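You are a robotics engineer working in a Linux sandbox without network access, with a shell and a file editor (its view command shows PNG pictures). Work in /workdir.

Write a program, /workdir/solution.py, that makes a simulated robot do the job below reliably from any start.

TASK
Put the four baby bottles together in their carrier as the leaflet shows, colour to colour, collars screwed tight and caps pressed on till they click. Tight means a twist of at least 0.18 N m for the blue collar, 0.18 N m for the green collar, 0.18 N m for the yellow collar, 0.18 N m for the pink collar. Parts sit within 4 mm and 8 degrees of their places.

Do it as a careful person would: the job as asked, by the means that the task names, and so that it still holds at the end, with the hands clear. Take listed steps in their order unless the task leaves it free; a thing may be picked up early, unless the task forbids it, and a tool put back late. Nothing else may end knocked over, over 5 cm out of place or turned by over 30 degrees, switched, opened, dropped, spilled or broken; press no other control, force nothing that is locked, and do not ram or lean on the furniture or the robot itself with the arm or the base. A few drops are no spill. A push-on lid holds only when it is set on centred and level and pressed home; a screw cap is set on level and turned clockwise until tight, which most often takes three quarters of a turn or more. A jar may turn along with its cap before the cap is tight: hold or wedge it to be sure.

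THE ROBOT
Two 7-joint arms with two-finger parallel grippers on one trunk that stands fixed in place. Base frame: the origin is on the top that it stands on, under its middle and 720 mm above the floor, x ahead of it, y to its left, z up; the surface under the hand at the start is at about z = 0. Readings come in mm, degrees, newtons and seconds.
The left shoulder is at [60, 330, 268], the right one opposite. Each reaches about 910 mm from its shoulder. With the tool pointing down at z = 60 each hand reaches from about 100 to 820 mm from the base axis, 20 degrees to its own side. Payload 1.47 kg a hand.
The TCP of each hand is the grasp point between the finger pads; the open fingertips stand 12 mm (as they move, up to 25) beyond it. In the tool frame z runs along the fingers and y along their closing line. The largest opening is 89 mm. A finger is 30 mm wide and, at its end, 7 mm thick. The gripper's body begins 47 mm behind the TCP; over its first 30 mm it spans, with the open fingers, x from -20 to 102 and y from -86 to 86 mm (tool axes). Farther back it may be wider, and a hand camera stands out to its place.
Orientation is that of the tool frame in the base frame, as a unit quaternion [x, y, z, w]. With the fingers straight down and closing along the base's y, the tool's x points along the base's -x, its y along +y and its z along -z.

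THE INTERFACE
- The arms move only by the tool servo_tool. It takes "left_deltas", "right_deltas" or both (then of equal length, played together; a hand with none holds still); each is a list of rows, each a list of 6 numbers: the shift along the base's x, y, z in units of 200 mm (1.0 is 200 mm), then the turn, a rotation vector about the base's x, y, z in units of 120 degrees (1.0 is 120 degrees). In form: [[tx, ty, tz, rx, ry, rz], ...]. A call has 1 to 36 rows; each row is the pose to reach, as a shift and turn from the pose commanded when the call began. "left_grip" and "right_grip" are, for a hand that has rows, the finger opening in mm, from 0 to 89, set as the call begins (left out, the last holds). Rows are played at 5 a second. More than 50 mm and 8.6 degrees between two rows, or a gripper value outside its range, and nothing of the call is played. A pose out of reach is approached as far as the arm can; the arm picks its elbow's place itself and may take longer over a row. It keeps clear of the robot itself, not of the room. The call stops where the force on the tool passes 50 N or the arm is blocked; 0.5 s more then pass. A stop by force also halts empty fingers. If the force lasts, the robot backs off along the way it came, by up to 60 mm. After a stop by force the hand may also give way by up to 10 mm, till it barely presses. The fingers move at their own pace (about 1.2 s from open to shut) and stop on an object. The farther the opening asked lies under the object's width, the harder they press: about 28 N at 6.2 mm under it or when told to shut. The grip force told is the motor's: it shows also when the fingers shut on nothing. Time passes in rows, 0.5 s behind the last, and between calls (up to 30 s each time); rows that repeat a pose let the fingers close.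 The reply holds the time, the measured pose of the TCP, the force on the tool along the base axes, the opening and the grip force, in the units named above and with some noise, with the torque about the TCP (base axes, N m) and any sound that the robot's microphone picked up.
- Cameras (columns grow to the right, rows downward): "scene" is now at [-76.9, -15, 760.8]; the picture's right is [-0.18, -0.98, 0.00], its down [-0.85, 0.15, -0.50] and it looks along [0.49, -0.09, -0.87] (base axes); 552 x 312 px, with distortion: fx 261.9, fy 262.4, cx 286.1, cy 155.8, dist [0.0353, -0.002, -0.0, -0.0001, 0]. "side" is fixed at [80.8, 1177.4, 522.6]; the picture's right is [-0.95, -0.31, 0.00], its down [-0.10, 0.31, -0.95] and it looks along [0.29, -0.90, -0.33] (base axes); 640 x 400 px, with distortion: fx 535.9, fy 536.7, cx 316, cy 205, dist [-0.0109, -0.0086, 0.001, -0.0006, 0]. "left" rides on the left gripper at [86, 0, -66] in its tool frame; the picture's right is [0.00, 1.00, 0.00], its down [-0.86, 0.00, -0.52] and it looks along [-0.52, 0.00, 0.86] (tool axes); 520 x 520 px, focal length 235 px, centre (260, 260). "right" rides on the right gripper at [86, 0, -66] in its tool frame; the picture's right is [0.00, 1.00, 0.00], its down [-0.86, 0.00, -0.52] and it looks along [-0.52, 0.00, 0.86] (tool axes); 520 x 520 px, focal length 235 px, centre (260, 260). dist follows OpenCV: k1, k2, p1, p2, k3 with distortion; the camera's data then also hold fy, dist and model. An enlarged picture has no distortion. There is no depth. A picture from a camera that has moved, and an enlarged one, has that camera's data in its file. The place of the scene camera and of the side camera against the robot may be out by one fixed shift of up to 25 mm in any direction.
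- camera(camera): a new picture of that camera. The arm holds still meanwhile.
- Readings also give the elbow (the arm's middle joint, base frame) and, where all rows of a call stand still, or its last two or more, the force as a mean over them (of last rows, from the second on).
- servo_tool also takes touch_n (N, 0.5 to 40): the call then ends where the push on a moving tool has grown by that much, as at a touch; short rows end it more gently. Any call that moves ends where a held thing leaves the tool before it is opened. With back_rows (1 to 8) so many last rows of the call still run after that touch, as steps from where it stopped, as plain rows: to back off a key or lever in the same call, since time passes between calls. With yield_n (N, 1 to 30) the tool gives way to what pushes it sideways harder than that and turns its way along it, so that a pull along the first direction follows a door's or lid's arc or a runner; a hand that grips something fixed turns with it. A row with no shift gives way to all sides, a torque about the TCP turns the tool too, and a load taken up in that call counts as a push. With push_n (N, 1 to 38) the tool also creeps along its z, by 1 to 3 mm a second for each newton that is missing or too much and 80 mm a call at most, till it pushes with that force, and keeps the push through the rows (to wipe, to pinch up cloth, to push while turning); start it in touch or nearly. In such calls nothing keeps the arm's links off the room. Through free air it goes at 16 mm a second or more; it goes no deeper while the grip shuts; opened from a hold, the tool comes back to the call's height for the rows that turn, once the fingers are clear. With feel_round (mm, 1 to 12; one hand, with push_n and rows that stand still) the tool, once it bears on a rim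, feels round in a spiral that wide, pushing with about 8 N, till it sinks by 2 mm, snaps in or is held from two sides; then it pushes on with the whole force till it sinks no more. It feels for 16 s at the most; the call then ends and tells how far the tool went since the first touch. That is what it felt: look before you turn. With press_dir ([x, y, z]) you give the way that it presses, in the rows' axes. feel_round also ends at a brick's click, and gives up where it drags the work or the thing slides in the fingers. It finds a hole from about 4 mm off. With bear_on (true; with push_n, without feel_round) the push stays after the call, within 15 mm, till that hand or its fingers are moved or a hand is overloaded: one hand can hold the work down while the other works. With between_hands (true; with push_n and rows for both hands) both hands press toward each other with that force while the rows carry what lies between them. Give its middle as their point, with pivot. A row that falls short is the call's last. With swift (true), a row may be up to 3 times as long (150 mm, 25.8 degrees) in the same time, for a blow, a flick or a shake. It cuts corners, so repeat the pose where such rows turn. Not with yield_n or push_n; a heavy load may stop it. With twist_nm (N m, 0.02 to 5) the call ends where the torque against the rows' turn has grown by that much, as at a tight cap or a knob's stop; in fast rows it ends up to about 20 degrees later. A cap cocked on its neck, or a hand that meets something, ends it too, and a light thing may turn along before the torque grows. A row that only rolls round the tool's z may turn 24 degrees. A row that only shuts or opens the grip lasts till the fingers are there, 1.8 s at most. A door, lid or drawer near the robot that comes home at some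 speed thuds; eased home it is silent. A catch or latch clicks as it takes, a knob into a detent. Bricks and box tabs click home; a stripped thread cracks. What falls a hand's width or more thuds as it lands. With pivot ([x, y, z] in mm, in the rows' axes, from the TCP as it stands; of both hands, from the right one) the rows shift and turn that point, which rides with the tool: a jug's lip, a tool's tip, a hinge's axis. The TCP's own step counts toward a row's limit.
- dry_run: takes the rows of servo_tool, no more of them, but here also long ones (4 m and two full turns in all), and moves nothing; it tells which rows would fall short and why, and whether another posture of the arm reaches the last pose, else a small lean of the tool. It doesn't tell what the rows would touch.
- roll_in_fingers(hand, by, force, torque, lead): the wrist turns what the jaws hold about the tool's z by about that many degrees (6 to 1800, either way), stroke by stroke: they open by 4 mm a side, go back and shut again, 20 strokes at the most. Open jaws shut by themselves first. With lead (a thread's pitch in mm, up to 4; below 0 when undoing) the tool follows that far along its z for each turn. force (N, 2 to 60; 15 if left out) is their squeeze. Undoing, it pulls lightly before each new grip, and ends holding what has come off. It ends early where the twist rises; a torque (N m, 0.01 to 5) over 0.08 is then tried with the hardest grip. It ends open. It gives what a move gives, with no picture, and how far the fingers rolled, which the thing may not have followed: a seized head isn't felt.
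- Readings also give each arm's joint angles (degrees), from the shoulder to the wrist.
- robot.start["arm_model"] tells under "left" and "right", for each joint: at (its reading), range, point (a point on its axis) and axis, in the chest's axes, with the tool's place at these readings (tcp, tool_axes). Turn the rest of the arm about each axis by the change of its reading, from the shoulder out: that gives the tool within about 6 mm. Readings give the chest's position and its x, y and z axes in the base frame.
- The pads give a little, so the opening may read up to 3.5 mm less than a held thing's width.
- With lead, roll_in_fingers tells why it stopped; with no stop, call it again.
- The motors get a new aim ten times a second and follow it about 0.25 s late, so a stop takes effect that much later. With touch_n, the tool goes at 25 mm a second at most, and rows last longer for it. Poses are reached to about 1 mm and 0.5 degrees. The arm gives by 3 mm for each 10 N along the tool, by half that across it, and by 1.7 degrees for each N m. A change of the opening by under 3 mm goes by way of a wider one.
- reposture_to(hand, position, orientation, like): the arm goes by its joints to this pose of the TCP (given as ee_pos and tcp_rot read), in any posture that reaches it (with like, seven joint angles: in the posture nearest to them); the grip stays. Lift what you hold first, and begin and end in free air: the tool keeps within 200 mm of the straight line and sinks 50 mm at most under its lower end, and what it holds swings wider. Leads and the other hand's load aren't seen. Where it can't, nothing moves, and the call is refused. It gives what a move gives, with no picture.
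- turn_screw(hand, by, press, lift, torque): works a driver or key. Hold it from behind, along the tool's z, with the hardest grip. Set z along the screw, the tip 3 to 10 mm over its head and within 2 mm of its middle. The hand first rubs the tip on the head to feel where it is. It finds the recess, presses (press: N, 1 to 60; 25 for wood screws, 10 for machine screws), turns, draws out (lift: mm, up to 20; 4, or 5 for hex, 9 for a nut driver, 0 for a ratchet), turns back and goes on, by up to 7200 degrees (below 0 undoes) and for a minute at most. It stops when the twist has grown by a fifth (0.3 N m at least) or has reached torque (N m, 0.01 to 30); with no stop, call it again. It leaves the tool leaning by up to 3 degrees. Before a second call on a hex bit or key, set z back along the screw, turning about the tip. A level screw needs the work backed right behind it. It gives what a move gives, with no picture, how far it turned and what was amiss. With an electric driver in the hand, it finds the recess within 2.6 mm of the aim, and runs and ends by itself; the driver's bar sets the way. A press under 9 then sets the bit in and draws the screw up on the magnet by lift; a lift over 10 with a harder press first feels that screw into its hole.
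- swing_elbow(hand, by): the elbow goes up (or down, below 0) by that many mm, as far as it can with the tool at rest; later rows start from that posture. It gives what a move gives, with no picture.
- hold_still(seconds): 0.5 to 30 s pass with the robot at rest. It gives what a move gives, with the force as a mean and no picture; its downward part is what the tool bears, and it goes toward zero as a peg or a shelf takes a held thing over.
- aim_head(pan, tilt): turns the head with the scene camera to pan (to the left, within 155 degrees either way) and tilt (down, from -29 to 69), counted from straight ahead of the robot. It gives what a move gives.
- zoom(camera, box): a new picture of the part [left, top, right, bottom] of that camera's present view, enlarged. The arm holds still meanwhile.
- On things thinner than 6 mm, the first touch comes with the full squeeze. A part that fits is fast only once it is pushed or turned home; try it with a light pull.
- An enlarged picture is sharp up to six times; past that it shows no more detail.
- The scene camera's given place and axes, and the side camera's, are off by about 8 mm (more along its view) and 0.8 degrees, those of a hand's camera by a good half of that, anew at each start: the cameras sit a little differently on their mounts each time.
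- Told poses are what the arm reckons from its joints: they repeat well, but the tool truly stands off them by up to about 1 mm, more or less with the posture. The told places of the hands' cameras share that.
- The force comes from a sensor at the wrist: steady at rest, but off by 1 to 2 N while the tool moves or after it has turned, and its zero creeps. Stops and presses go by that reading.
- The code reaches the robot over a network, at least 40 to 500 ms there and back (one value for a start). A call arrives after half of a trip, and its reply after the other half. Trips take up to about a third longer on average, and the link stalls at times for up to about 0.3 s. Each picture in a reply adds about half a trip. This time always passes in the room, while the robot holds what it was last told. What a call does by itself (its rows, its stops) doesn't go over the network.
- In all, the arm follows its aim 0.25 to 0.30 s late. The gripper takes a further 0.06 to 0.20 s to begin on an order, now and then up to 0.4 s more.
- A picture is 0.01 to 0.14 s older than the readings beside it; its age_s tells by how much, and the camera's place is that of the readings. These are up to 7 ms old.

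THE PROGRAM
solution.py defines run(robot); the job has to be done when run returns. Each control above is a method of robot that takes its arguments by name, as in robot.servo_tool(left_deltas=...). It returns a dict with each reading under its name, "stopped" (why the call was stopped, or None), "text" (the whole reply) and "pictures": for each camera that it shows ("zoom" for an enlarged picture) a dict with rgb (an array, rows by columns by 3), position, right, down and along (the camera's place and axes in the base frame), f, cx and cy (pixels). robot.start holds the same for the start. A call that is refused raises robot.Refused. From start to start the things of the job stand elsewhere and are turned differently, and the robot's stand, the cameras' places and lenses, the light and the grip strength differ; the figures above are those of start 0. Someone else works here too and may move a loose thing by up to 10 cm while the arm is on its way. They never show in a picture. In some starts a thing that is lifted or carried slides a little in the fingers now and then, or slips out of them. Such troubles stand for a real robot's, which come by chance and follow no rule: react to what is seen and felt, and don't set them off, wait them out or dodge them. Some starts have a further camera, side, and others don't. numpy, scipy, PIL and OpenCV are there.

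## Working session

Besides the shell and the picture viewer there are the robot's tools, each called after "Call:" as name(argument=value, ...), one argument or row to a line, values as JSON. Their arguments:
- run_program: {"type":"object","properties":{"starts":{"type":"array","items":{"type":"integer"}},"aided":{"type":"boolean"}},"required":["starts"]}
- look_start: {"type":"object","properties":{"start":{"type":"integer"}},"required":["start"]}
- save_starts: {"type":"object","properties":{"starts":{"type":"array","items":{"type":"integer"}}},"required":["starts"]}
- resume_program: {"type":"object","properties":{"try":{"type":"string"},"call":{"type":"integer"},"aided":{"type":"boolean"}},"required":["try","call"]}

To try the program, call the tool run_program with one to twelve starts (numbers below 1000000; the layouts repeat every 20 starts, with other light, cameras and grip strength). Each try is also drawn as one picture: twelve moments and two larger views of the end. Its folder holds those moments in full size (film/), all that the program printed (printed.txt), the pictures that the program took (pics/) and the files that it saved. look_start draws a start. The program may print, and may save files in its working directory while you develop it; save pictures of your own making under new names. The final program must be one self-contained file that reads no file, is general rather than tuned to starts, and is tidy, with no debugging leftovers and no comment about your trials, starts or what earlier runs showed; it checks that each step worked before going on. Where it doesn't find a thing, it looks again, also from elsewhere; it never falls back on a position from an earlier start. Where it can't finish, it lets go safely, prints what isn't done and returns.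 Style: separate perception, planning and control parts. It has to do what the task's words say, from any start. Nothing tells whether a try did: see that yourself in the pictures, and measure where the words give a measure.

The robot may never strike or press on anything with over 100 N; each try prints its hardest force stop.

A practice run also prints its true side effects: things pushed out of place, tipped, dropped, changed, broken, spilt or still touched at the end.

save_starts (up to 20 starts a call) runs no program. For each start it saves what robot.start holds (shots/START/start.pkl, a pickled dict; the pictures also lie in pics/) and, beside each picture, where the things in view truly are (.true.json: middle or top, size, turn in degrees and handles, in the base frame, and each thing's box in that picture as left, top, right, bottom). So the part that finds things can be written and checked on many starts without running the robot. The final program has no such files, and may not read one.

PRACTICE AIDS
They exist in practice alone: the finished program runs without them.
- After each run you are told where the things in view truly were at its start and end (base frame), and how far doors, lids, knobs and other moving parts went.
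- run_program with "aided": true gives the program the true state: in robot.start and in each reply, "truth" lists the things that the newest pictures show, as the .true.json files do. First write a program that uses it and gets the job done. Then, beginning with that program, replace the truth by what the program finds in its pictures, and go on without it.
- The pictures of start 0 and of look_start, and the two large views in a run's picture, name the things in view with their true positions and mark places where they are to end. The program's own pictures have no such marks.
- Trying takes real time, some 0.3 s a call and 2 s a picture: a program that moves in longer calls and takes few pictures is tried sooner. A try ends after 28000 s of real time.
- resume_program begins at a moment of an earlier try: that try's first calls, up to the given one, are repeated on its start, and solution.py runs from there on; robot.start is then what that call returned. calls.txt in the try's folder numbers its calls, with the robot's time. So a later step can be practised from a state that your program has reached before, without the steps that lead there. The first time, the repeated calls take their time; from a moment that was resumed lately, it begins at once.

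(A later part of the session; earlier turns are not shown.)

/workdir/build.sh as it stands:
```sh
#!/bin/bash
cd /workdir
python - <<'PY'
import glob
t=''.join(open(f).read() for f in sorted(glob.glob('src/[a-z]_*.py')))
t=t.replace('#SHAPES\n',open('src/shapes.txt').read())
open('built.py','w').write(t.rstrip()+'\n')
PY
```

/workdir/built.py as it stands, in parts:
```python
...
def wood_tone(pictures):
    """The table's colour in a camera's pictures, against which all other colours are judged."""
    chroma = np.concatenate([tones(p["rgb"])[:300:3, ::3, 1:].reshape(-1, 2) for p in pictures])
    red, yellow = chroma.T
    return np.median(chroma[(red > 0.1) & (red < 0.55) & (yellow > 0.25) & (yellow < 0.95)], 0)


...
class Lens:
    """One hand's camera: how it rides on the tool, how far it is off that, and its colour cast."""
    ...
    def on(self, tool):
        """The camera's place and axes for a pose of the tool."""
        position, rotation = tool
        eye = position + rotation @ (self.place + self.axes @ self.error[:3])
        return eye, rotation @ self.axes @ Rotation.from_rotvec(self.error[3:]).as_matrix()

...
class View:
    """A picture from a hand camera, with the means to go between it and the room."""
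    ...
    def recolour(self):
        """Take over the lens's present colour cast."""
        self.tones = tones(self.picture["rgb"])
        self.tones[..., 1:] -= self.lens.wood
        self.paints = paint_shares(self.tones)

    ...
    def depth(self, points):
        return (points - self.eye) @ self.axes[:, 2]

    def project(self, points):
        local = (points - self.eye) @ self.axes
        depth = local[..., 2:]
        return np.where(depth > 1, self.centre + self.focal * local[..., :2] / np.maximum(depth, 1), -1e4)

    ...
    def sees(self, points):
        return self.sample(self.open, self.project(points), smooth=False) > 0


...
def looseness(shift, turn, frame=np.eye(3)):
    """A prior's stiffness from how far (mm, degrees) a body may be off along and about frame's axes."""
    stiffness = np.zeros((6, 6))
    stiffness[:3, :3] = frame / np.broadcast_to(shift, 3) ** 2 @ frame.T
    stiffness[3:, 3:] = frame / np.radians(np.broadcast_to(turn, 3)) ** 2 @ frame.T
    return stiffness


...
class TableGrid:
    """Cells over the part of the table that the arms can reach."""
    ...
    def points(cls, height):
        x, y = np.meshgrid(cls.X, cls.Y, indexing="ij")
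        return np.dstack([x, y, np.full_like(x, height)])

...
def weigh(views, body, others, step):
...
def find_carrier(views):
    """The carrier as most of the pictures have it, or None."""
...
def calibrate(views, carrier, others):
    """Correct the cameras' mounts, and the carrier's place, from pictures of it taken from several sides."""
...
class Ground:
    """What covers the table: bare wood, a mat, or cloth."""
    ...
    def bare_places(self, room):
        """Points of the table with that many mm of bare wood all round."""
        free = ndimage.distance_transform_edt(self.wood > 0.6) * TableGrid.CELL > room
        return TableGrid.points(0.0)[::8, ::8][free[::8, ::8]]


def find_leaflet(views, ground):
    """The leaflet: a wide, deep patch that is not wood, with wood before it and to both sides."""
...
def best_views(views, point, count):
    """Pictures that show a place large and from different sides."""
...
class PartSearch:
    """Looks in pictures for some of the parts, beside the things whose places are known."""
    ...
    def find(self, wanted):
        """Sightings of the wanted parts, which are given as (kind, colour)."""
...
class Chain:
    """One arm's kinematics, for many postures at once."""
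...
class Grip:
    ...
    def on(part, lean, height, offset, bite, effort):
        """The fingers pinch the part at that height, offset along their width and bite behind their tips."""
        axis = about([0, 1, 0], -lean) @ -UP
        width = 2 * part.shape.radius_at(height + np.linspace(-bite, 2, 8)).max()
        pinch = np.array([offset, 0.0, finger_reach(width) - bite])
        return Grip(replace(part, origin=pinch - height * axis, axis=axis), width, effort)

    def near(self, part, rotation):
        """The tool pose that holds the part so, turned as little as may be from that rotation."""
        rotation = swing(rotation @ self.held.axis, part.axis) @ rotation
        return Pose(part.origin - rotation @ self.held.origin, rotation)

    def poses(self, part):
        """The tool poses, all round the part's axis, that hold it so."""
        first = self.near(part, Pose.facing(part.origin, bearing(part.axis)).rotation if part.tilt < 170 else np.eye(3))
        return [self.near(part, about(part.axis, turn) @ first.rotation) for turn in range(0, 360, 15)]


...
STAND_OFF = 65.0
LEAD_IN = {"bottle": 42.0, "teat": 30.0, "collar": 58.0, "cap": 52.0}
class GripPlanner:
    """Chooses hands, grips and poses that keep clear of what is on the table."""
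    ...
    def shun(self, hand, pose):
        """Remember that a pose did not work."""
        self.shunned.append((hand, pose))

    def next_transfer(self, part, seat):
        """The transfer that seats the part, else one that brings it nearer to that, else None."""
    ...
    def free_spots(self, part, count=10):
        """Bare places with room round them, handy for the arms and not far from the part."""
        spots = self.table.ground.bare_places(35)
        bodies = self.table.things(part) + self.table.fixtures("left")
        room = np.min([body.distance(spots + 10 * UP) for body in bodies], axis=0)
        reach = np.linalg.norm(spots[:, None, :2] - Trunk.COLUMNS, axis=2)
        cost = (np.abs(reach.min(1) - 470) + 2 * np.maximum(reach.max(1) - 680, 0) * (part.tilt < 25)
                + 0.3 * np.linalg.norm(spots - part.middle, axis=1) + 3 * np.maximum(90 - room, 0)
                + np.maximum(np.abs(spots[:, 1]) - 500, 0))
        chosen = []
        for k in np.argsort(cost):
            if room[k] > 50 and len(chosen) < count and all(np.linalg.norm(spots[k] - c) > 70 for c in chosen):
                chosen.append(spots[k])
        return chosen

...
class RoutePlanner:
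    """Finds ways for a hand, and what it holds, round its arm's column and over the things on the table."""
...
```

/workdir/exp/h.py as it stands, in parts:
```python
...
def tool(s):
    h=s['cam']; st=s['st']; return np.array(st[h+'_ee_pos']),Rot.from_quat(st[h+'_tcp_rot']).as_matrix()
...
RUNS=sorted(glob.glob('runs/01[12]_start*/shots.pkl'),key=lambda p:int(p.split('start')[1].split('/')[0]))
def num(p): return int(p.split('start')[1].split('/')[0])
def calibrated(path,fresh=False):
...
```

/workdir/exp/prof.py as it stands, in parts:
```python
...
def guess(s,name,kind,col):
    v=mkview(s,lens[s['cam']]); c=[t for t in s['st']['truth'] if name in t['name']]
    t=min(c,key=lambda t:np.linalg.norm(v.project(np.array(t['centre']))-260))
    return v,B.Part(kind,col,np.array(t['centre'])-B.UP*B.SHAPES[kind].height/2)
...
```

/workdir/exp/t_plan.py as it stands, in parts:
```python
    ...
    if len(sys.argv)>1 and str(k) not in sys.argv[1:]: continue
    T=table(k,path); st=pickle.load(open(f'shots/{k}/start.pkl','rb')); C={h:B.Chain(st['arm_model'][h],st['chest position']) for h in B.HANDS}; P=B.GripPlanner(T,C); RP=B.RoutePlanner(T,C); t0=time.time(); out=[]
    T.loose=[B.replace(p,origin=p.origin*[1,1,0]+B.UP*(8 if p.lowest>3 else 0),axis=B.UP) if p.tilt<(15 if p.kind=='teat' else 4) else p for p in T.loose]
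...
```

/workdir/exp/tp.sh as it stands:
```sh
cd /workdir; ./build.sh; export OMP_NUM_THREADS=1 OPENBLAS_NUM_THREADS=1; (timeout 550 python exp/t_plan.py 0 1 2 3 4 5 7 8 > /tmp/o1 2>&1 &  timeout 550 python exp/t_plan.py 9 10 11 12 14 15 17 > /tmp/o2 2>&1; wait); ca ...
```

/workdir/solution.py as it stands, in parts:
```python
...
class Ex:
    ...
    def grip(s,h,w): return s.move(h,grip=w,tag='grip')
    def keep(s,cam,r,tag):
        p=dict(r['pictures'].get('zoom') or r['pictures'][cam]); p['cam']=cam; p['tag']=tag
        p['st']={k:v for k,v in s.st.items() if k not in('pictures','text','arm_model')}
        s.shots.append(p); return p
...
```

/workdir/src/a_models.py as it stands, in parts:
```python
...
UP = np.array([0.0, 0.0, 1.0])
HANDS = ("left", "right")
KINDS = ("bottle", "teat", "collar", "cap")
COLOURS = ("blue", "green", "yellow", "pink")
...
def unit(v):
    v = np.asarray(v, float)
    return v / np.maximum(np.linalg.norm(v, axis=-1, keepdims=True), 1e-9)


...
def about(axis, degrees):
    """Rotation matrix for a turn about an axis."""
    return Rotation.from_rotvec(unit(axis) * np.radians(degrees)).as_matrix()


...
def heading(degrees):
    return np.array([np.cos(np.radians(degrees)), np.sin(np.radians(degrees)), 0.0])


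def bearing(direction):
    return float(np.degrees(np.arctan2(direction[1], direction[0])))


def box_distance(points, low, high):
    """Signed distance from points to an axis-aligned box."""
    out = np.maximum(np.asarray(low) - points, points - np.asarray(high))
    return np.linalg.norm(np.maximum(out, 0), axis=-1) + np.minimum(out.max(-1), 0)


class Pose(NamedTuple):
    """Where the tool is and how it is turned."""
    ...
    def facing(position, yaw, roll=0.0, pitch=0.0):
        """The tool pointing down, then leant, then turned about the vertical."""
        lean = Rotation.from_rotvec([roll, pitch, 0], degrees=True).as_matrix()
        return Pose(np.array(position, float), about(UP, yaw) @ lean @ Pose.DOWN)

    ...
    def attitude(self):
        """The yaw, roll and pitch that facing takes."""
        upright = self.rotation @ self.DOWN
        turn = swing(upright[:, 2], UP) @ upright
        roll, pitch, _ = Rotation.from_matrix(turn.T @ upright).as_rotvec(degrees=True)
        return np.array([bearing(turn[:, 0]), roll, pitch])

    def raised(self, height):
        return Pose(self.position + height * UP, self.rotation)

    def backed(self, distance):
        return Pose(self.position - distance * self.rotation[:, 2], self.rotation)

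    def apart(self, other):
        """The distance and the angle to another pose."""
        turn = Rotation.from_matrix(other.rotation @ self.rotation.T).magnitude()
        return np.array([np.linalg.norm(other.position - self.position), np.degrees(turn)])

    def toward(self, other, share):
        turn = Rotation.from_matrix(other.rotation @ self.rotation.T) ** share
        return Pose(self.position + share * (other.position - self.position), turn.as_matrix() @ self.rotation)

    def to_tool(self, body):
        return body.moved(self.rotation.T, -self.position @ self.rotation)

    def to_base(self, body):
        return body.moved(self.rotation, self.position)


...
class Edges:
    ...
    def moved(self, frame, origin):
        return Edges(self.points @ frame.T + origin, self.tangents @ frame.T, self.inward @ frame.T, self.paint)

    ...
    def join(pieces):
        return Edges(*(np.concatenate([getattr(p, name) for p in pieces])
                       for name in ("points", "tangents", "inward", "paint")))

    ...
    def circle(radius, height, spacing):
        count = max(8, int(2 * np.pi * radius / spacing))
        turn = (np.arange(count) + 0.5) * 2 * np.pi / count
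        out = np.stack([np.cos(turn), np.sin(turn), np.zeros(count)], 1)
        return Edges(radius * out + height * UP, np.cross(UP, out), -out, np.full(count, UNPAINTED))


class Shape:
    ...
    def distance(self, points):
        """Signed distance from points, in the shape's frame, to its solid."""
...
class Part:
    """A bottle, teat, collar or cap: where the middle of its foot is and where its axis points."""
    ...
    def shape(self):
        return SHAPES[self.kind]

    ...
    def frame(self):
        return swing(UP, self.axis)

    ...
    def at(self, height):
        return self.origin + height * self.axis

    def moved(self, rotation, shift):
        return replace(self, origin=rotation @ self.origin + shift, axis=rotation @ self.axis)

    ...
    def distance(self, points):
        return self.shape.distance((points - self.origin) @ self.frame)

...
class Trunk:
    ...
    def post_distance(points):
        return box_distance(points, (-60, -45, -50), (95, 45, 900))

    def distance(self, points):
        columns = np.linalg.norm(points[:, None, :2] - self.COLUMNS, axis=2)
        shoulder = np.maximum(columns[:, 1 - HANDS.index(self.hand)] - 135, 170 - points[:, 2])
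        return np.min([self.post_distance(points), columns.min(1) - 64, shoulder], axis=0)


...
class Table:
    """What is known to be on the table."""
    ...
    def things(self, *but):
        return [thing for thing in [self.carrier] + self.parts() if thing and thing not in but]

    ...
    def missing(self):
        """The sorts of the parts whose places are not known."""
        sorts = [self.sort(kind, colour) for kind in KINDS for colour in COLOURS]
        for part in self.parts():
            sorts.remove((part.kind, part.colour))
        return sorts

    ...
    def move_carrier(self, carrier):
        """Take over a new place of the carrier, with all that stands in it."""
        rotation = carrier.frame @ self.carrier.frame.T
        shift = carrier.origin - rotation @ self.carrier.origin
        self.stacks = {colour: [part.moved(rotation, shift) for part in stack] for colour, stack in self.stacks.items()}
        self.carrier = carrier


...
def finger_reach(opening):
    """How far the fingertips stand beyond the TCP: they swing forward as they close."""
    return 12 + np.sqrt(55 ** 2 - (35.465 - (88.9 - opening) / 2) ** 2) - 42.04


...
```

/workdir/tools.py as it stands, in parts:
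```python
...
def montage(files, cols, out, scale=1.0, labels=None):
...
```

View /workdir/view/post.png

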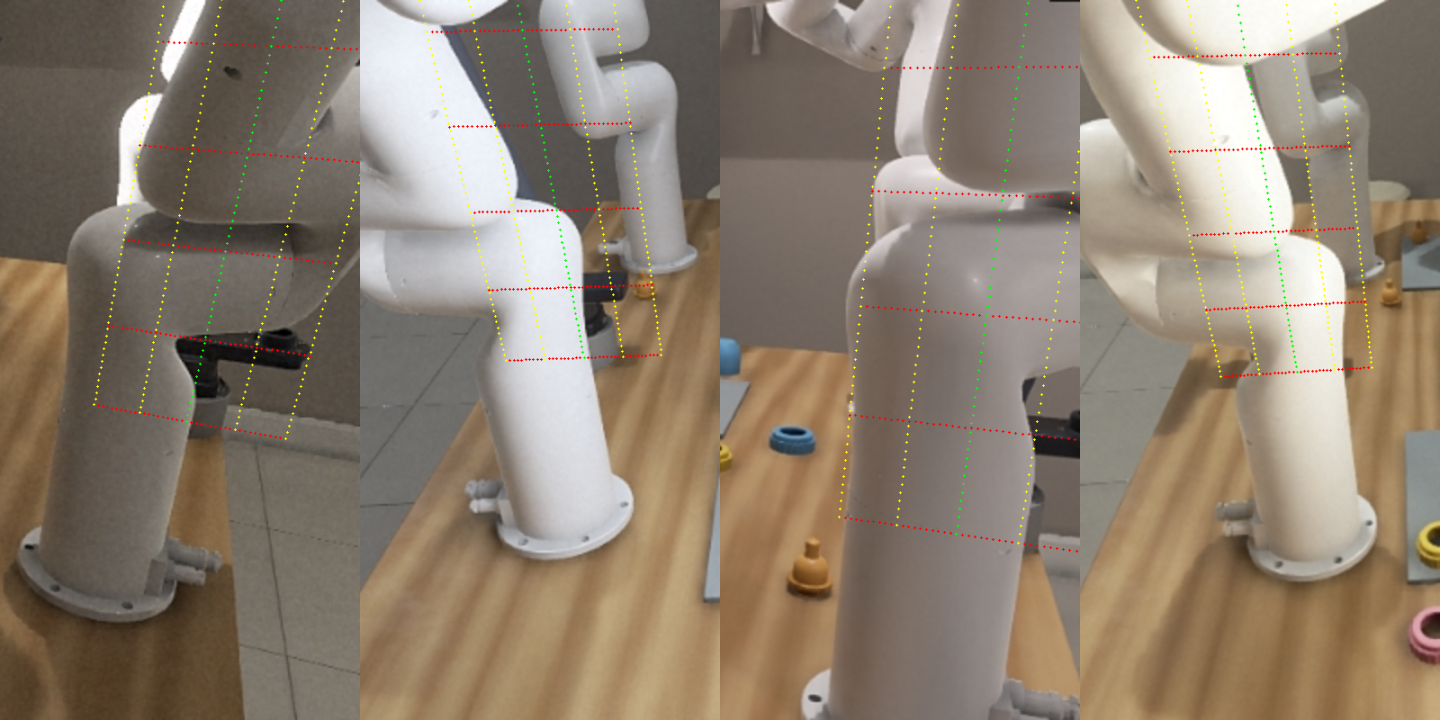

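```bash
cd /workdir && cat > exp/v12.py <<'E'
from h import *
import itertools
ims=[]
def box(im,v,lo,hi,col,k=2):
    P=np.array(list(itertools.product(*zip(lo,hi))),float)
    for i in range(8):
        for j in range(i):
            if (P[i]!=P[j]).sum()==1:
                L=np.linspace(P[i],P[j],70); L=L[v.depth(L)>20]
                for p in v.project(L)*k:
                    if abs(p).max()<2000: cv2.circle(im,(int(p[0]),int(p[1])),1,col,-1)
for n in (8,2):
  S,V,lens,c=calibrated([p for p in RUNS if num(p)==n][0])
  for s,v in zip(S,V):
    if s['tag'] in('survey2','survey3') and (s['cam']=='left' or n==8) :
        im=cv2.resize((255*(v.rgb/255)**.7).astype(np.uint8),None,fx=2,fy=2); box(im,v,(-110,-42,0),(65,42,130),(255,0,0)); box(im,v,(-140,-25,130),(-30,25,700),(0,255,0))
        c=(v.project(np.array([0,0,150.]))*2).astype(int); x,y=np.clip(c-200,0,640); ims.append(im[y:y+400,x:x+400])
tools.montage(ims,3,'view/post.png',scale=1.0)
E
python exp/v12.py
```

```text
(no output)
```

View /workdir/view/post.png

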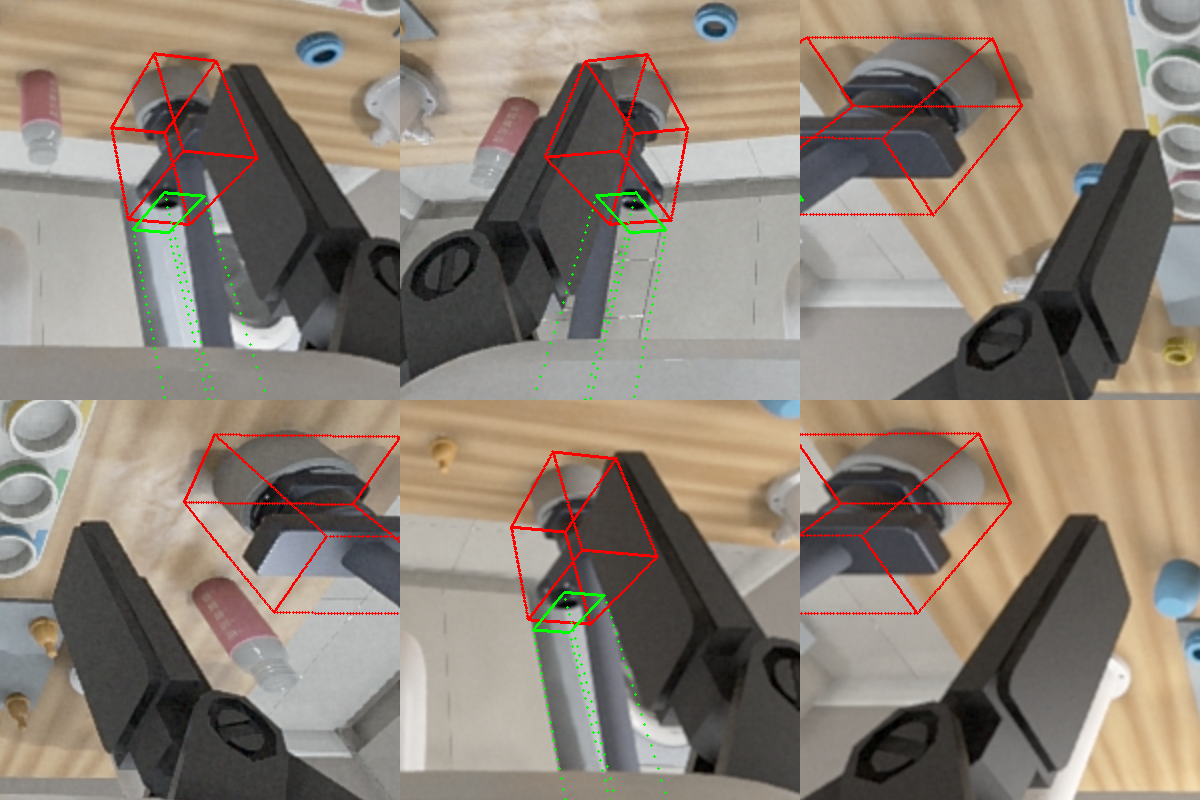

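```bash
cd /workdir && python - <<'E'
p='src/a_models.py'; t=open(p).read()
t=t.replace('''        return box_distance(points, (-60, -45, -50), (95, 45, 900))
''','''        return np.minimum(box_distance(points, (-110, -45, -50), (65, 45, 135)),
                          box_distance(points, (-140, -22, -50), (25, 22, 900)))
''')
t=t.replace("columns.min(1) - 64","columns.min(1) - 62")
open(p,'w').write(t)
p='src/d_find.py'; t=open(p).read()
t=t.replace('''        """Points of the table with that many mm of bare wood all round."""
        free = ndimage.distance_transform_edt(self.wood > 0.6) * TableGrid.CELL > room
        return TableGrid.points(0.0)[::8, ::8][free[::8, ::8]]
''','''        """Points well away from the table's edges with that many mm of bare wood all round."""
        free = ndimage.distance_transform_edt(self.wood > 0.6) * TableGrid.CELL > room
        top = cv2.fillConvexPoly(np.zeros(free.shape, np.uint8), cv2.convexHull(np.argwhere(free.T).astype(np.int32)), 1)
        free &= ndimage.distance_transform_edt(np.pad(top, 1))[1:-1, 1:-1] * TableGrid.CELL > 70
        return TableGrid.points(0.0)[::6, ::6][free[::6, ::6]]
''')
open(p,'w').write(t)
p='src/e_plan.py'; t=open(p).read()
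t=t.replace('''        cost = (np.abs(reach.min(1) - 470) + 2 * np.maximum(reach.max(1) - 680, 0) * (part.tilt < 25)
                + 0.3 * np.linalg.norm(spots - part.middle, axis=1) + 3 * np.maximum(90 - room, 0)
                + np.maximum(np.abs(spots[:, 1]) - 500, 0))
''','''        cost = (np.abs(reach.min(1) - 470) + 2 * np.maximum(reach.max(1) - 680, 0) * (part.tilt < 25)
                + 0.4 * np.linalg.norm(spots - part.middle, axis=1) + 3 * np.maximum(90 - room, 0))
''')
open(p,'w').write(t)
E
cat > src/f_control.py <<'E'


# ======================================================================================
# Control
# ======================================================================================


class Mishap(Exception):
    """A step did not go as planned."""


class Arm:
    """One arm with its gripper and its camera."""

    def __init__(self, robot, hand, readings):
        self.robot, self.hand, self.readings = robot, hand, readings
        self.lens = Lens(robot.start["pictures"][hand], self.pose)
        self.grip = None

    def _reading(self, name):
        return np.array(self.readings[f"{self.hand}_{name}"], float)

    @property
    def pose(self):
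        return Pose(self._reading("ee_pos"), Rotation.from_quat(self._reading("tcp_rot")).as_matrix())

    @property
    def joints(self):
        return self._reading("joint angles")

    @property
    def opening(self):
        return float(self._reading("gripper_width"))

    @property
    def force(self):
        return self._reading("contact_force")

    @property
    def twist(self):
        return float(self._reading("moment")[2])

    @property
    def holding(self):
        """Whether the fingers are as far apart as the part that they took is wide."""
        return self.grip is not None and -5 < self.opening - self.grip.width < 4

    def _call(self, control, **arguments):
        reply = getattr(self.robot, control)(**arguments)
        self.readings.update(reply)
        return reply

    def view(self, picture):
        return View(picture, self.lens, self.pose.position, self.opening)

    def look(self):
        return self.view(self._call("camera", camera=self.hand)["pictures"][self.hand])

    def zoom(self, points):
        return self.view(self._call("zoom", camera=self.hand, box=self.lens.frame(self.pose, points))["pictures"]["zoom"])

    def _rows(self, poses):
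        """Shifts and turns, in mm and degrees, from where the tool is to each pose."""
        here, rows, last = self.pose, [], np.zeros(3)
        for position, rotation in poses:
            turn = Rotation.from_matrix(rotation @ here.rotation.T).as_rotvec(degrees=True)
            last = min(turn, turn - 360 * unit(turn), key=lambda option: np.linalg.norm(option - last))
            rows.append(np.r_[position - here.position, last])
        return np.array(rows)

    def _deltas(self, rows):
        return {f"{self.hand}_deltas": (np.asarray(rows) / np.repeat([200, 120], 3)).tolist()}

    def _play(self, rows, opening=None, **options):
        if opening is not None:
            options[f"{self.hand}_grip"] = float(opening)
        return self._call("servo_tool", **self._deltas(rows), **options)

    def _steps(self, poses, stride):
        """Poses along the way through the given ones, a row's length apart."""
        corners = [self.pose, *poses]
        marks = np.r_[0, np.cumsum([(a.apart(b) / (stride, 8.0)).max() + 1e-6 for a, b in zip(corners, corners[1:])])]
        along = np.interp(np.linspace(0, marks[-1], int(marks[-1]) + 2)[1:], marks, np.arange(len(marks)))
        legs = np.minimum(along.astype(int), len(poses) - 1)
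        return [corners[leg].toward(corners[leg + 1], share) for leg, share in zip(legs, along - legs)]

    def can_follow(self, poses):
        chosen = [poses[k] for k in np.unique(np.linspace(0, len(poses) - 1, 36).round().astype(int))]
        return "fall short" not in self.robot.dry_run(**self._deltas(self._rows(chosen)))["text"]

    def follow(self, poses, opening=None):
        """Go through the poses in free air."""
        steps = self._steps(poses, 24.0 if self.grip else 36.0)
        while steps:
            rows = self._rows(steps[:35])
            sharp = np.linalg.norm(np.diff(rows[:, 3:], axis=0), axis=1) > 8.5
            count = 1 + sharp.argmax() if sharp.any() else len(rows)
            stopped = self._play([*rows[:count], rows[count - 1]], opening)["stopped"]
            if stopped or (self.pose.apart(steps[count - 1]) > (12, 6)).any():
                raise Mishap(f"the {self.hand} hand did not get through: {stopped or 'out of reach'}")
            steps, opening = steps[count:] and self._steps(steps[count:], 24.0 if self.grip else 36.0), None

    def feel(self, goal, force, stride=8.0):
        """Go straight to goal, but stop at a touch of that force; gives the robot's reply."""
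        rows = self._rows(self._steps([goal], stride))
        return self._play([*rows, rows[-1]], touch_n=force)

    def set_opening(self, opening):
        self._play(np.zeros((1, 6)), opening)

    def press_and_turn(self, centre, degrees, push, twist):
        """Bear down with that force and turn clockwise over centre, up to that twist; gives the angle turned."""
        before, count = self.joints[6], int(degrees / 20) + 1
        shift = (centre - self.pose.position) * [1, 1, 0]
        rows = [np.r_[shift * min(k / 3, 1), 0, 0, -degrees * k / count] for k in range(1, count + 1)]
        self._play([*rows, rows[-1]], push_n=push, twist_nm=twist)
        return abs(self.joints[6] - before)

    def press(self, push):
        self._play(np.zeros((4, 6)), push_n=push)
E
cat > src/g_job.py <<'E'


# ======================================================================================
# The job
# ======================================================================================

VANTAGES = (((330, 230, 330), 0, 8), ((420, 180, 330), 75, 0), ((400, 400, 330), 80, 5),
            ((400, 280, 330), 190, -8), ((380, 190, 300), 270, 0), ((280, 520, 330), 265, 0))
PARKING = ((180, 560, 350), 242, 0)


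def on_side(hand, position, yaw, pitch):
    """A pose given for the left hand, mirrored for the right one."""
    side = 1 if hand == "left" else -1
    return Pose.facing(np.multiply(position, [1, side, 1]), side * yaw, 0, pitch)


def around(part, margin):
    """Points that enclose the part with a margin."""
    surface = part.surface()
    return surface + margin * unit(surface - part.middle)


class Mover:
    """Moves one arm at a time over the table, while the other waits at the side."""

    def __init__(self, robot, table, chains):
        readings = dict(robot.start)
        self.arms = {hand: Arm(robot, hand, readings) for hand in HANDS}
        self.planner = RoutePlanner(table, chains)
        self.parked = set()

    def use(self, hand):
        for other in set(HANDS) - {hand} - self.parked:
            self.park(other)
        self.parked.discard(hand)
        return self.arms[hand]

    def park(self, hand):
        if not self.travel(self.arms[hand], on_side(hand, *PARKING)):
            raise Mishap(f"the {hand} arm finds no way to the side")
        self.parked.add(hand)

    def travel(self, arm, goal, opening=None, then=()):
        """Go to goal by a clear way, provided that the poses after it are in reach too; tells whether it went."""
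        widest = max(arm.opening, opening or 0)
        routes = self.planner.routes(arm.hand, arm.pose, arm.joints, goal, widest, arm.grip and arm.grip.held)
        for _, route in zip(range(4), routes):
            if arm.can_follow([*route, *then]):
                arm.follow(route, opening)
                return True
        return False


class Scout:
    """Finds the things on the table and keeps their places up to date."""
    CLEAR = {"bottle": 0.5, "teat": 0.36, "collar": 0.6, "cap": 0.6}

    def __init__(self, table, mover):
        self.table, self.mover = table, mover

    def tour(self, hands=("right", "left")):
        """Bring the hands to the places from which they see the table; yields the arm at each."""
        for hand, vantage in product(hands, VANTAGES):
            arm = self.mover.use(hand)
            if self.mover.travel(arm, on_side(hand, *vantage), 88):
                yield arm

    def survey(self, start):
        table, arms = self.table, self.mover.arms
        carrier = find_carrier([arm.view(start["pictures"][hand]) for hand, arm in arms.items()])
        for _ in range(3):
            views, close = [], []
            for arm in self.tour():
                views.append(arm.look())
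                carrier = carrier or find_carrier(views[-1:])
                wells = np.array([carrier.well(colour) for colour in COLOURS]) if carrier else None
                if carrier and views[-1].sees(wells).sum() >= 3:
                    close.append(arm.zoom(np.concatenate([wells + 60 * heading(a) for a in range(0, 360, 90)])))
            for arm in arms.values():
                arm.lens.wood = wood_tone([view.picture for view in views if view.lens is arm.lens])
            for view in views + close:
                view.recolour()
            carrier = find_carrier(views)
            if carrier:
                table.carrier = carrier = calibrate(views + close, carrier, ())
                if weigh(close, carrier, (), 1.0).score > 0.5:
                    break
        if not table.carrier:
            raise Mishap("the carrier is nowhere to be seen")
        table.ground = Ground(views)
        table.leaflet = find_leaflet(views, table.ground)
        self.take_stock(views)

    def take_stock(self, views):
        """Look in the pictures for the parts that are missing or are no longer where they were."""
        table = self.table
        gone = [part for part in table.loose if self._gone(views, part)]
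        wanted = table.missing() + [(part.kind, part.colour) for part in gone]
        if not wanted:
            return
        search = PartSearch(views, table.ground, table.things(*gone), self._on_table)
        for sighting in search.find(wanted):
            part = sighting.part
            former = [old for old in table.loose if old in gone and old.name == part.name]
            if (part.kind, part.colour) in table.missing():
                table.loose.append(part)
            elif former and sighting.score > 0.8 * self.CLEAR[part.kind]:
                table.loose[table.loose.index(former[0])] = part

    def _on_table(self, spot):
        return self.table.leaflet.distance(spot[None])[0] > -5 and self.table.carrier.distance(spot[None] * [1, 1, 0])[0] > 0

    def _gone(self, views, part):
        evidence = weigh(best_views(views, part.middle, 3), part, self.table.things(part), 2.5)
        return evidence.points > 20 and evidence.outline < 0.15

    def examine(self, arm, part):
        """Take a close look at a loose part, and at its surroundings; gives it as it now is, or None."""
        table = self.table
        close, wide = arm.zoom(around(part, 14)), arm.look()
        others = table.things(part)
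        found = [sight([close], part, others, looseness(5, 4), (2.0, 1.2, 0.7, 0.4, 0.3, 0.2))]
        if found[0].score < self.CLEAR[part.kind]:
            found += PartSearch([close, wide], table.ground, others, self._on_table).find([(part.kind, part.colour)])
        best = max(found, key=lambda sighting: sighting.score)
        table.loose.remove(part)
        if best.score < 0.6 * self.CLEAR[part.kind]:
            return None
        table.loose.append(best.part)
        self.take_stock([wide])
        return best.part

    def search(self, sort, near):
        """Look for a missing part, first round the place where it was last, then all over the table."""
        views = []
        for arm in self.tour():
            views.append(arm.look())
        self.take_stock(views)

    def examine_held(self, arm, view):
        """Find how the part really sits in the fingers."""
        pose = arm.pose
        part = pose.to_base(arm.grip.held)
        part = fit_body([view], part, (), looseness([4, 1.2, 5], [1.5, 8, 1.5], pose.rotation), (1.5, 1.0, 0.6, 0.4, 0.3, 0.2))
        arm.grip = replace(arm.grip, held=pose.to_tool(part))
        return weigh([view], part, (), 1.0)

    def examine_seat(self, arm, view, colour):
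        """Correct the places of the carrier and of the bottle that stands in that colour's well."""
        table = self.table
        held = [arm.pose.to_base(arm.grip.held)] if arm.grip else []
        others = table.parts() + held
        carrier = fit_body([view], table.carrier, others, looseness([4, 4, 0.3], [0.05, 0.05, 1.0]), (1.5, 1.0, 0.6, 0.4))
        evidence = weigh([view], carrier, others, 1.0)
        table.move_carrier(replace(carrier, origin=carrier.origin * [1, 1, 0]))
        stack = table.stacks[colour]
        if stack:
            bottle = fit_body([view], stack[0], table.things(stack[0]) + held, looseness([1.2, 1.2, 0.3], 0.3), (0.7, 0.4, 0.3))
            shift = (bottle.middle - stack[0].middle) * [1, 1, 0]
            stack[:] = [part.moved(np.eye(3), shift) for part in stack]
        return evidence

    def check_seated(self, arm, seat):
        """The part that has been left at seat as a close look shows it, with the evidence for that."""
        view = arm.zoom(around(seat, 14))
        others = self.table.things()
        part = fit_body([view], seat, others, looseness(3, 4), (1.5, 1.0, 0.6, 0.4, 0.3))
        return part, weigh([view], part, others, 1.0)


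class Fitter:
    """Picks parts up, seats them, screws collars tight and presses caps on."""
    TIGHT = 0.18

    def __init__(self, table, chains, mover, scout):
        self.table, self.chains, self.mover, self.scout = table, chains, mover, scout
        self.planner = GripPlanner(table, chains)

    def seat(self, kind, colour):
        """Bring the part of that kind to that colour's well, if need be by way of another place."""
        table, sort = self.table, Table.sort(kind, colour)
        for _ in range(12):
            seat = table.seat(kind, colour)
            parts = [part for part in table.loose if (part.kind, part.colour) == sort]
            if not parts:
                raise Mishap(f"the {seat.name} is not to be seen")
            transfer = self.planner.next_transfer(min(parts, key=lambda p: np.linalg.norm(p.middle - seat.middle)), seat)
            if not transfer:
                raise Mishap(f"there is no way to take the {seat.name}")
            arm = self.mover.use(transfer.hand)
            if self.pick(arm, transfer):
                if transfer.goal is seat:
                    return self.insert(arm, kind, colour)
                self.set_down(arm, transfer.goal)
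        raise Mishap(f"the {kind} for the {colour} bottle keeps getting away")

    def pick(self, arm, transfer):
        """Take the part, unless it is out of reach or a close look calls for a new plan; tells whether it did."""
        grip, (_, pose, opening) = transfer.grip, transfer.pick
        if not self.mover.travel(arm, pose.backed(STAND_OFF), opening, then=[pose]):
            self.planner.shun(arm.hand, pose)
            return False
        part = self.scout.examine(arm, transfer.part)
        if not part:
            return False
        if part.tilt < 3:
            part = replace(part, origin=part.middle - part.shape.height / 2 * UP, axis=UP)
        pose, planned = grip.near(part, pose.rotation), pose
        if (pose.apart(planned) > (9, 8)).any():
            return False
        arm.follow([pose.backed(STAND_OFF - 10)])
        arm.feel(pose, 5)
        if arm.pose.apart(pose)[0] > 4:
            self.planner.shun(arm.hand, pose)
            arm.follow([pose.backed(STAND_OFF)])
            return False
        arm.set_opening(0)
        arm.grip = grip
        self.table.loose.pop(int(np.argmin([np.linalg.norm(p.middle - part.middle) for p in self.table.loose])))
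        if not arm.holding:
            raise Mishap(f"the fingers closed to {arm.opening:.0f} mm on the {part.name}")
        arm.follow([arm.pose.raised(25)])
        return True

    def _hover(self, arm, goal):
        """Carry the held part over goal; gives the stance from which it is to be left there."""
        for _ in range(4):
            stance = self.planner.stance(arm.hand, arm.grip, goal)
            if not stance:
                break
            if self.mover.travel(arm, stance.pose.raised(LEAD_IN[goal.kind]), then=[stance.pose]):
                if not arm.holding:
                    raise Mishap(f"the {goal.name} slipped out of the fingers")
                return stance
            self.planner.shun(arm.hand, stance.pose)
        raise Mishap(f"there is no way to put the {goal.name} down")

    def _let_go(self, arm, opening):
        arm.set_opening(opening)
        arm.grip = None
        arm.follow([arm.pose.backed(STAND_OFF)])

    def set_down(self, arm, goal):
        """Leave the held part on the table."""
        stance = self._hover(arm, goal)
        self.scout.examine_held(arm, arm.zoom(around(arm.pose.to_base(arm.grip.held), 14)))
        pose = arm.grip.near(goal, stance.pose.rotation)
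        arm.follow([pose.raised(20)])
        arm.feel(pose.raised(-5), 3, stride=3)
        self.table.loose.append(arm.pose.to_base(arm.grip.held))
        self._let_go(arm, stance.opening)

    def insert(self, arm, kind, colour):
        """Set the held part in its place and let go of it."""
        table, lead_in = self.table, LEAD_IN[kind]
        for _ in range(5):
            stance = self._hover(arm, table.seat(kind, colour))
            well = Part("cap", colour, table.carrier.well(colour))
            view = arm.zoom(np.r_[around(arm.pose.to_base(arm.grip.held), 10), around(well, 30)])
            self.scout.examine_held(arm, view)
            self.scout.examine_seat(arm, view, colour)
            seat = table.seat(kind, colour)
            pose = arm.grip.near(seat, stance.pose.rotation)
            if (pose.apart(stance.pose) > (10, 8)).any():
                continue
            arm.follow([pose.raised(lead_in - 5)])
            arm.feel(pose.raised(-2.5), 5, stride=5)
            if arm.pose.position[2] - pose.position[2] < 2.5:
                break
            arm.follow([pose.raised(lead_in)])
        else:
            raise Mishap(f"the {seat.name} does not go into its place")
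        snapped = kind == "cap" and "snap" in arm.feel(pose.raised(-10), 12, stride=2)["text"]
        self._let_go(arm, stance.opening)
        part, evidence = self.scout.check_seated(arm, seat)
        table.stacks[colour].append(seat)
        if kind == "collar":
            self.tighten(colour)
        if kind == "cap" and not snapped:
            self.press_cap(colour)

    def _nearest_hand(self, part):
        return min(HANDS, key=lambda hand: abs(np.linalg.norm(part.origin - self.chains[hand].base) - 430))

    def tighten(self, colour):
        """Turn the collar, stroke by stroke, bearing down on it so that the bottle is wedged in its well."""
        stack = self.table.stacks[colour]
        collar = stack[2]
        arm = self.mover.use(self._nearest_hand(collar))
        shoulder = collar.at(12.0) + finger_reach(43.2) * UP
        start = Pose.facing(shoulder, bearing(collar.origin - self.chains[arm.hand].base) + 335)
        if not self.mover.travel(arm, start.raised(50), 58, then=[start]):
            raise Mishap(f"the {collar.name} cannot be reached from above")
        for stroke in range(5):
            push = 20 if stroke == 0 else 37
            arm.feel(start.raised(1.0), 5)
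            idle = arm.twist
            arm.set_opening(0)
            arm.press(push)
            turned = arm.press_and_turn(shoulder, 310, push, 0.32)
            twist, sunk = arm.twist - idle, shoulder[2] - arm.pose.position[2]
            start = Pose(arm.pose.position * UP + shoulder * [1, 1, 0], start.rotation)
            arm.set_opening(58)
            arm.follow([arm.pose.raised(12)])
            if twist > self.TIGHT + 0.04 and sunk > 4:
                stack[2] = replace(collar, origin=stack[0].origin + Table.HOME["collar"] * UP)
                arm.follow([arm.pose.raised(45)])
                return
            over = start.raised(12)
            arm.follow([Pose(over.position, about(UP, -turned * share) @ over.rotation) for share in (0.75, 0.5, 0.25, 0)])
        raise Mishap(f"the {collar.name} does not get tight")

    def press_cap(self, colour):
        """Press on the cap's top with the closed fingers till it clicks."""
        cap = self.table.stacks[colour][3]
        arm = self.mover.use(self._nearest_hand(cap))
        top = Pose.facing(cap.at(cap.shape.height + finger_reach(12)), bearing(cap.origin - self.chains[arm.hand].base) + 180)
        if not self.mover.travel(arm, top.raised(20), 12, then=[top]):
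            raise Mishap(f"the {cap.name} cannot be reached from above")
        arm.feel(top.raised(-16), 22, stride=2)
        arm.follow([top.raised(30)])


def run(robot):
    table = Table()
    chains = {hand: Chain(robot.start["arm_model"][hand], robot.start["chest position"]) for hand in HANDS}
    mover = Mover(robot, table, chains)
    scout = Scout(table, mover)
    fitter = Fitter(table, chains, mover, scout)
    scout.survey(robot.start)
    for kind in KINDS:
        for colour in sorted(COLOURS, key=lambda c: table.carrier.well(c)[1] * (1 if kind in ("bottle", "teat") else -1)):
            fitter.seat(kind, colour)
    for hand in HANDS:
        mover.park(hand)
E
cat > dev.py <<'E'


# ---------------------------------------------------------------- development wrapper
import pickle as _pk, time as _tm, traceback as _tb, os as _os, resource as _rs
np.set_printoptions(precision=1, suppress=True, linewidth=220)
_log = open("log.txt", "w", buffering=1)
_S = {"n": 0, "truth": [], "clock": 0.0, "rec": [], "pic": 0}
def _L(*a): print(f"#{_S['n']} [{_S['clock']:.0f}]", *a, file=_log)
class _Proxy:
    def __init__(s, r): s._r = r; s.start = r.start; s.Refused = r.Refused
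    def __getattr__(s, name):
        f = getattr(s._r, name)
        def call(**kw):
            _S["n"] += 1
            try: r = f(**kw)
            except Exception as x: _L(name, "REFUSED", x); raise
            _S["clock"] = r.get("clock", _S["clock"])
            if r.get("truth") and name in ("camera", "zoom"): _S["truth"] = r["truth"]
            if name == "dry_run":
                if "fall short" in r["text"]: _L("  dry", r["text"][:300])
            elif name in ("camera", "zoom"): _S["pic"] += 1; _L("  " + name, _S["pic"])
            else:
                h = kw.get("hand") or ("left" if "left_deltas" in kw else "right")
                P = Pose(np.array(r[h + "_ee_pos"]), Rotation.from_quat(r[h + "_tcp_rot"]).as_matrix())
                extra = [l for l in r["text"].split("\n") if not l.startswith(("left_", "right_", "chest", "head", "clock", "left joints", "right joints", "truth"))]
                _L("  ", h[0], len(kw.get(h + "_deltas", [])), {k: v for k, v in kw.items() if "deltas" not in k}, P.position, P.attitude.round(0), "F", r[h + "_contact_force"], "Mz", r[h + "_moment"][2], "w", r[h + "_gripper_width"], "q", np.round(r[h + "_joint angles"]).astype(int), str(extra)[:200] if extra else "")
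            return r
        return call
def _true(part):
    key = {"bottle": part.colour + " baby", "teat": "teat", "collar": part.colour + " collar", "cap": part.colour + " bottle cap"}[part.kind]
    c = [t for t in _S["truth"] if key in t["name"]]
    if not c: return ""
    t = min(c, key=lambda t: np.linalg.norm(part.middle - t["centre"]))
    return f"ERR {part.middle - t['centre']} tilt {t['tilt']}"
def _P(p): return f"{p.name} {p.middle} t{p.tilt:.1f} {_true(p)}" if p else "None"
def _wrap(cls, name, before=None, after=None):
    f = getattr(cls, name)
    def g(*a, **k):
        if before: _L(name, before(*a, **k))
        r = f(*a, **k)
        if after: _L(name, "->", after(r, *a, **k))
        return r
    setattr(cls, name, g)
_fit = fit_body
def fit_body(views, body, others, stiffness, steps):
    r = _fit(views, body, others, stiffness, steps)
    if len(views) == 1 and views[0].focal > 240 and len(steps) > 2 and steps[-1] < 0.5:
        v = views[0]; _S["rec"].append(dict(n=_S["n"], pic=_S["pic"], tcp=v.tool[0], opening=v.opening, lens=dict(vars(v.lens)), guess=body, result=r, others=list(others), stiffness=stiffness, steps=steps, truth=_S["truth"]))
    return r
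_sight = sight
def sight(views, guess, others, stiffness, steps=(3.0, 2.0, 1.2)):
    r = _sight(views, guess, others, stiffness, steps)
    if len(steps) > 4: _L("sight", f"{r.score:.2f}", _P(r.part), "moved", r.part.middle - guess.middle)
    return r
def _lean(g): return np.degrees(np.arctan2(g.held.axis[0], -g.held.axis[2]))
_wrap(Scout, "survey", None, lambda r, s, st: f"carrier {s.table.carrier.origin} {bearing(s.table.carrier.frame[:,0]):.1f} leaflet {s.table.leaflet.origin} missing {s.table.missing()} " + str([(h, a.lens.error[:3], np.degrees(a.lens.error[3:])) for h, a in s.mover.arms.items()]) + "".join("\n      " + _P(p) for p in s.table.loose if p.tilt > 6))
_wrap(GripPlanner, "next_transfer", None, lambda r, *a: r and f"{r.hand} {_P(r.part)} lean {_lean(r.grip):.0f} cost {r.pick.cost:.1f} open {r.pick.opening} goal {r.goal.middle} t{r.goal.tilt:.0f}")
_wrap(Scout, "examine_held", None, lambda r, s, arm, v: f"{r.score:.2f}/{r.points} origin {arm.grip.held.origin} lean {_lean(arm.grip):.1f} roll {np.degrees(arm.grip.held.axis[1]):.1f} {_P(arm.pose.to_base(arm.grip.held))}")
_wrap(Scout, "examine_seat", None, lambda r, s, arm, v, c: f"{getattr(r,'score',r):.2f} carrier {s.table.carrier.origin} {bearing(s.table.carrier.frame[:,0]):.1f} " + (_P(s.table.stacks[c][0]) if s.table.stacks[c] else str(s.table.carrier.well(c))))
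_wrap(Scout, "check_seated", None, lambda r, s, arm, seat: f"{r[1].score:.2f}/{r[1].points} off {r[0].middle - seat.middle} {_P(r[0])}")
_wrap(Fitter, "tighten", lambda s, c: c); _wrap(Fitter, "press_cap", lambda s, c: c)
_mi = Mishap.__init__
def _minit(s, *a): _mi(s, *a); _L("MISHAP", *a)
Mishap.__init__ = _minit
_run = run
def run(robot):
    t0 = _tm.time()
    try: _run(_Proxy(robot))
    except Exception: _L(_tb.format_exc()); print(_tb.format_exc()[-600:])
    def plain(x):
        if isinstance(x, (Part, Carrier, Leaflet)): return (type(x).__name__, {k: v for k, v in vars(x).items() if not (k == "frame" and isinstance(x, Part))})
        return [plain(y) for y in x] if isinstance(x, list) else x
    _pk.dump([{k: plain(v) for k, v in r.items()} for r in _S["rec"]], open("fits.pkl", "wb"))
    print(f"calls {_S['n']} pics {_S['pic']} clock {_S['clock']:.0f} real {_tm.time() - t0:.0f} cpu {_tm.process_time():.0f} MB {_rs.getrusage(0).ru_maxrss // 1024} cpus {_os.cpu_count()}")
E
cat > mk.sh <<'E'
#!/bin/bash
# development build: program + logging wrapper
cd /workdir && ./build.sh && cat built.py dev.py > solution.py && python -c "import ast;ast.parse(open('solution.py').read())" && wc -l built.py
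E
chmod +x mk.sh; rm -f runs/*/scene.pkl; ./mk.sh; bash exp/tp.sh | grep -o -E "^[0-9]+ [0-9]+s|NOROUTE.*|NOPLAN.*|\[[a-z]* bottle t[1-9][^]]*\]" | cut -c1-200 | tr '\n' ' '
```

```text
1800 built.py
0 14s 1 23s [blue bottle t90 l l90 c0.0/0.9 206 83 3s ->[384. 684.  26.] [blue bottle t90 l l62 c0.7/1.9 202 98 8s ->[288. 732.  55.] 2 15s 3 14s 4 28s [blue bottle t88 l l90 c0.2/1.0 207 83 3s ->[528. 396.  26.] [blue bottle t90 l l62 c0.7/1.7 200 98 7s ->[504. 468.  55.] 5 14s 7 19s [yellow bottle t91 l l55 c0.6/1.8 204 115 9s ->[528. 492.  55.] 8 20s 9 35s [green bottle t45 l l62 c0.2/1.6 206 134 8s ->[528. 444.  55.] [blue bottle t91 l l90 c0.9/1.0 207 83 2s ->[528. 420.  26.] [blue bottle t90 l l62 c0.7/1.5 202 114 11s ->[600. 468.  55.] 10 15s 11 17s [blue bottle t90 l l90 c0.1/0.9 206 83 3s ->[504. 468.  26.] [blue bottle t90 l l62 c0.7/1.7 202 98 4s ->[504. 468.  55.] 12 13s 14 14s 15 21s [green bottle t90 l l62 c0.4/2.1 211 123 10s ->[456. -84.  55.] 17 25s [pink bottle t89 l l110 c5.0/0.5 350 114 6s ->[ 432. -108.   26.] [pink bottle t90 l l62 c0.8/2.2 202 116 6s ->[ 504. -204.   55.] 
```

Call:
run_program(
  starts=[0],
  aided=true,
)

```text
start 0: the program ran to its end; ended at 119 s after 91 calls; force stops 0; side effects: none; picture: runs/013_start0/film.png
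truly, at the start (base frame, mm): bottle carrier middle [370.0, -70.0, 15.0], turned -90.0 degrees; blue baby bottle middle [433.0, 233.0, 63.0], turned -89.0 degrees; rubber teat middle [249.0, 60.0, 22.0], turned 76.0 degrees; green baby bottle middle [481.0, 27.0, 55.0], turned -108.0 degrees; rubber teat middle [351.0, 149.0, 30.0], turned 91.0 degrees; yellow baby bottle middle [618.0, 416.0, 55.0], turned -140.0 degrees; rubber teat middle [613.0, 254.0, 22.0], turned 170.0 degrees; pink baby bottle middle [526.0, 253.0, 55.0], turned 10.0 degrees; rubber teat middle [190.0, 335.0, 22.0], turned -169.0 degrees; blue collar middle [476.0, -314.0, 18.0], turned -9.0 degrees; blue bottle cap middle [578.0, -418.0, 23.0], turned -44.0 degrees; green collar middle [363.0, -617.0, 10.0], turned -90.0 degrees; green bottle cap middle [470.0, -147.0, 23.0], turned -23.0 degrees; yellow collar middle [289.0, -463.0, 18.0], turned 90.0 degrees; yellow bottle cap middle [413.0, -395.0, 31.0], turned -31.0 degrees; pink collar middle [172.0, -232.0, 10.0], turned 49.0 degrees
truly, at the end (base frame, mm): bottle carrier middle [370.0, -70.0, 15.0], turned -90.0 degrees; blue baby bottle middle [433.0, 233.0, 63.0], turned -89.0 degrees; rubber teat middle [249.0, 60.0, 22.0], turned 76.0 degrees; green baby bottle middle [483.0, 26.0, 55.0], turned -113.0 degrees; rubber teat middle [351.0, 149.0, 30.0], turned 91.0 degrees; yellow baby bottle middle [374.0, -111.0, 63.0], turned 123.0 degrees; rubber teat middle [613.0, 254.0, 22.0], turned 170.0 degrees; pink baby bottle middle [373.0, -190.0, 63.0], turned -43.0 degrees; rubber teat middle [190.0, 335.0, 22.0], turned -169.0 degrees; blue collar middle [476.0, -314.0, 18.0], turned -9.0 degrees; blue bottle cap middle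 [578.0, -418.0, 23.0], turned -44.0 degrees; green collar middle [363.0, -617.0, 10.0], turned -90.0 degrees; green bottle cap middle [470.0, -147.0, 23.0], turned -23.0 degrees; yellow collar middle [289.0, -463.0, 18.0], turned 90.0 degrees; yellow bottle cap middle [413.0, -395.0, 31.0], turned -31.0 degrees; pink collar middle [172.0, -232.0, 10.0], turned 49.0 degrees
, line 1696, in _hover
    if self.mover.travel(arm, stance.pose.raised(LEAD_IN[goal.kind]), then=[stance.pose]):
       ~~~~~~~~~~~~~~~~~^^^^^^^^^^^^^^^^^^^^^^^^^^^^^^^^^^^^^^^^^^^^^^^^^^^^^^^^^^^^^^^^^
  File "solution.py", line 1514, in travel
    arm.follow(route, opening)
    ~~~~~~~~~~^^^^^^^^^^^^^^^^
  File "solution.py", line 1444, in follow
    raise Mishap(f"the {self.hand} hand did not get through: {stopped or 'out of reach'}")
<run_path>.Mishap: the left hand did not get through: stopped in row 1 (left hand): the held thing left the tool; the commanded pose is now the measured one

calls 91 pics 31 clock 119 real 212 cpu 13 MB 383 cpus 2
```

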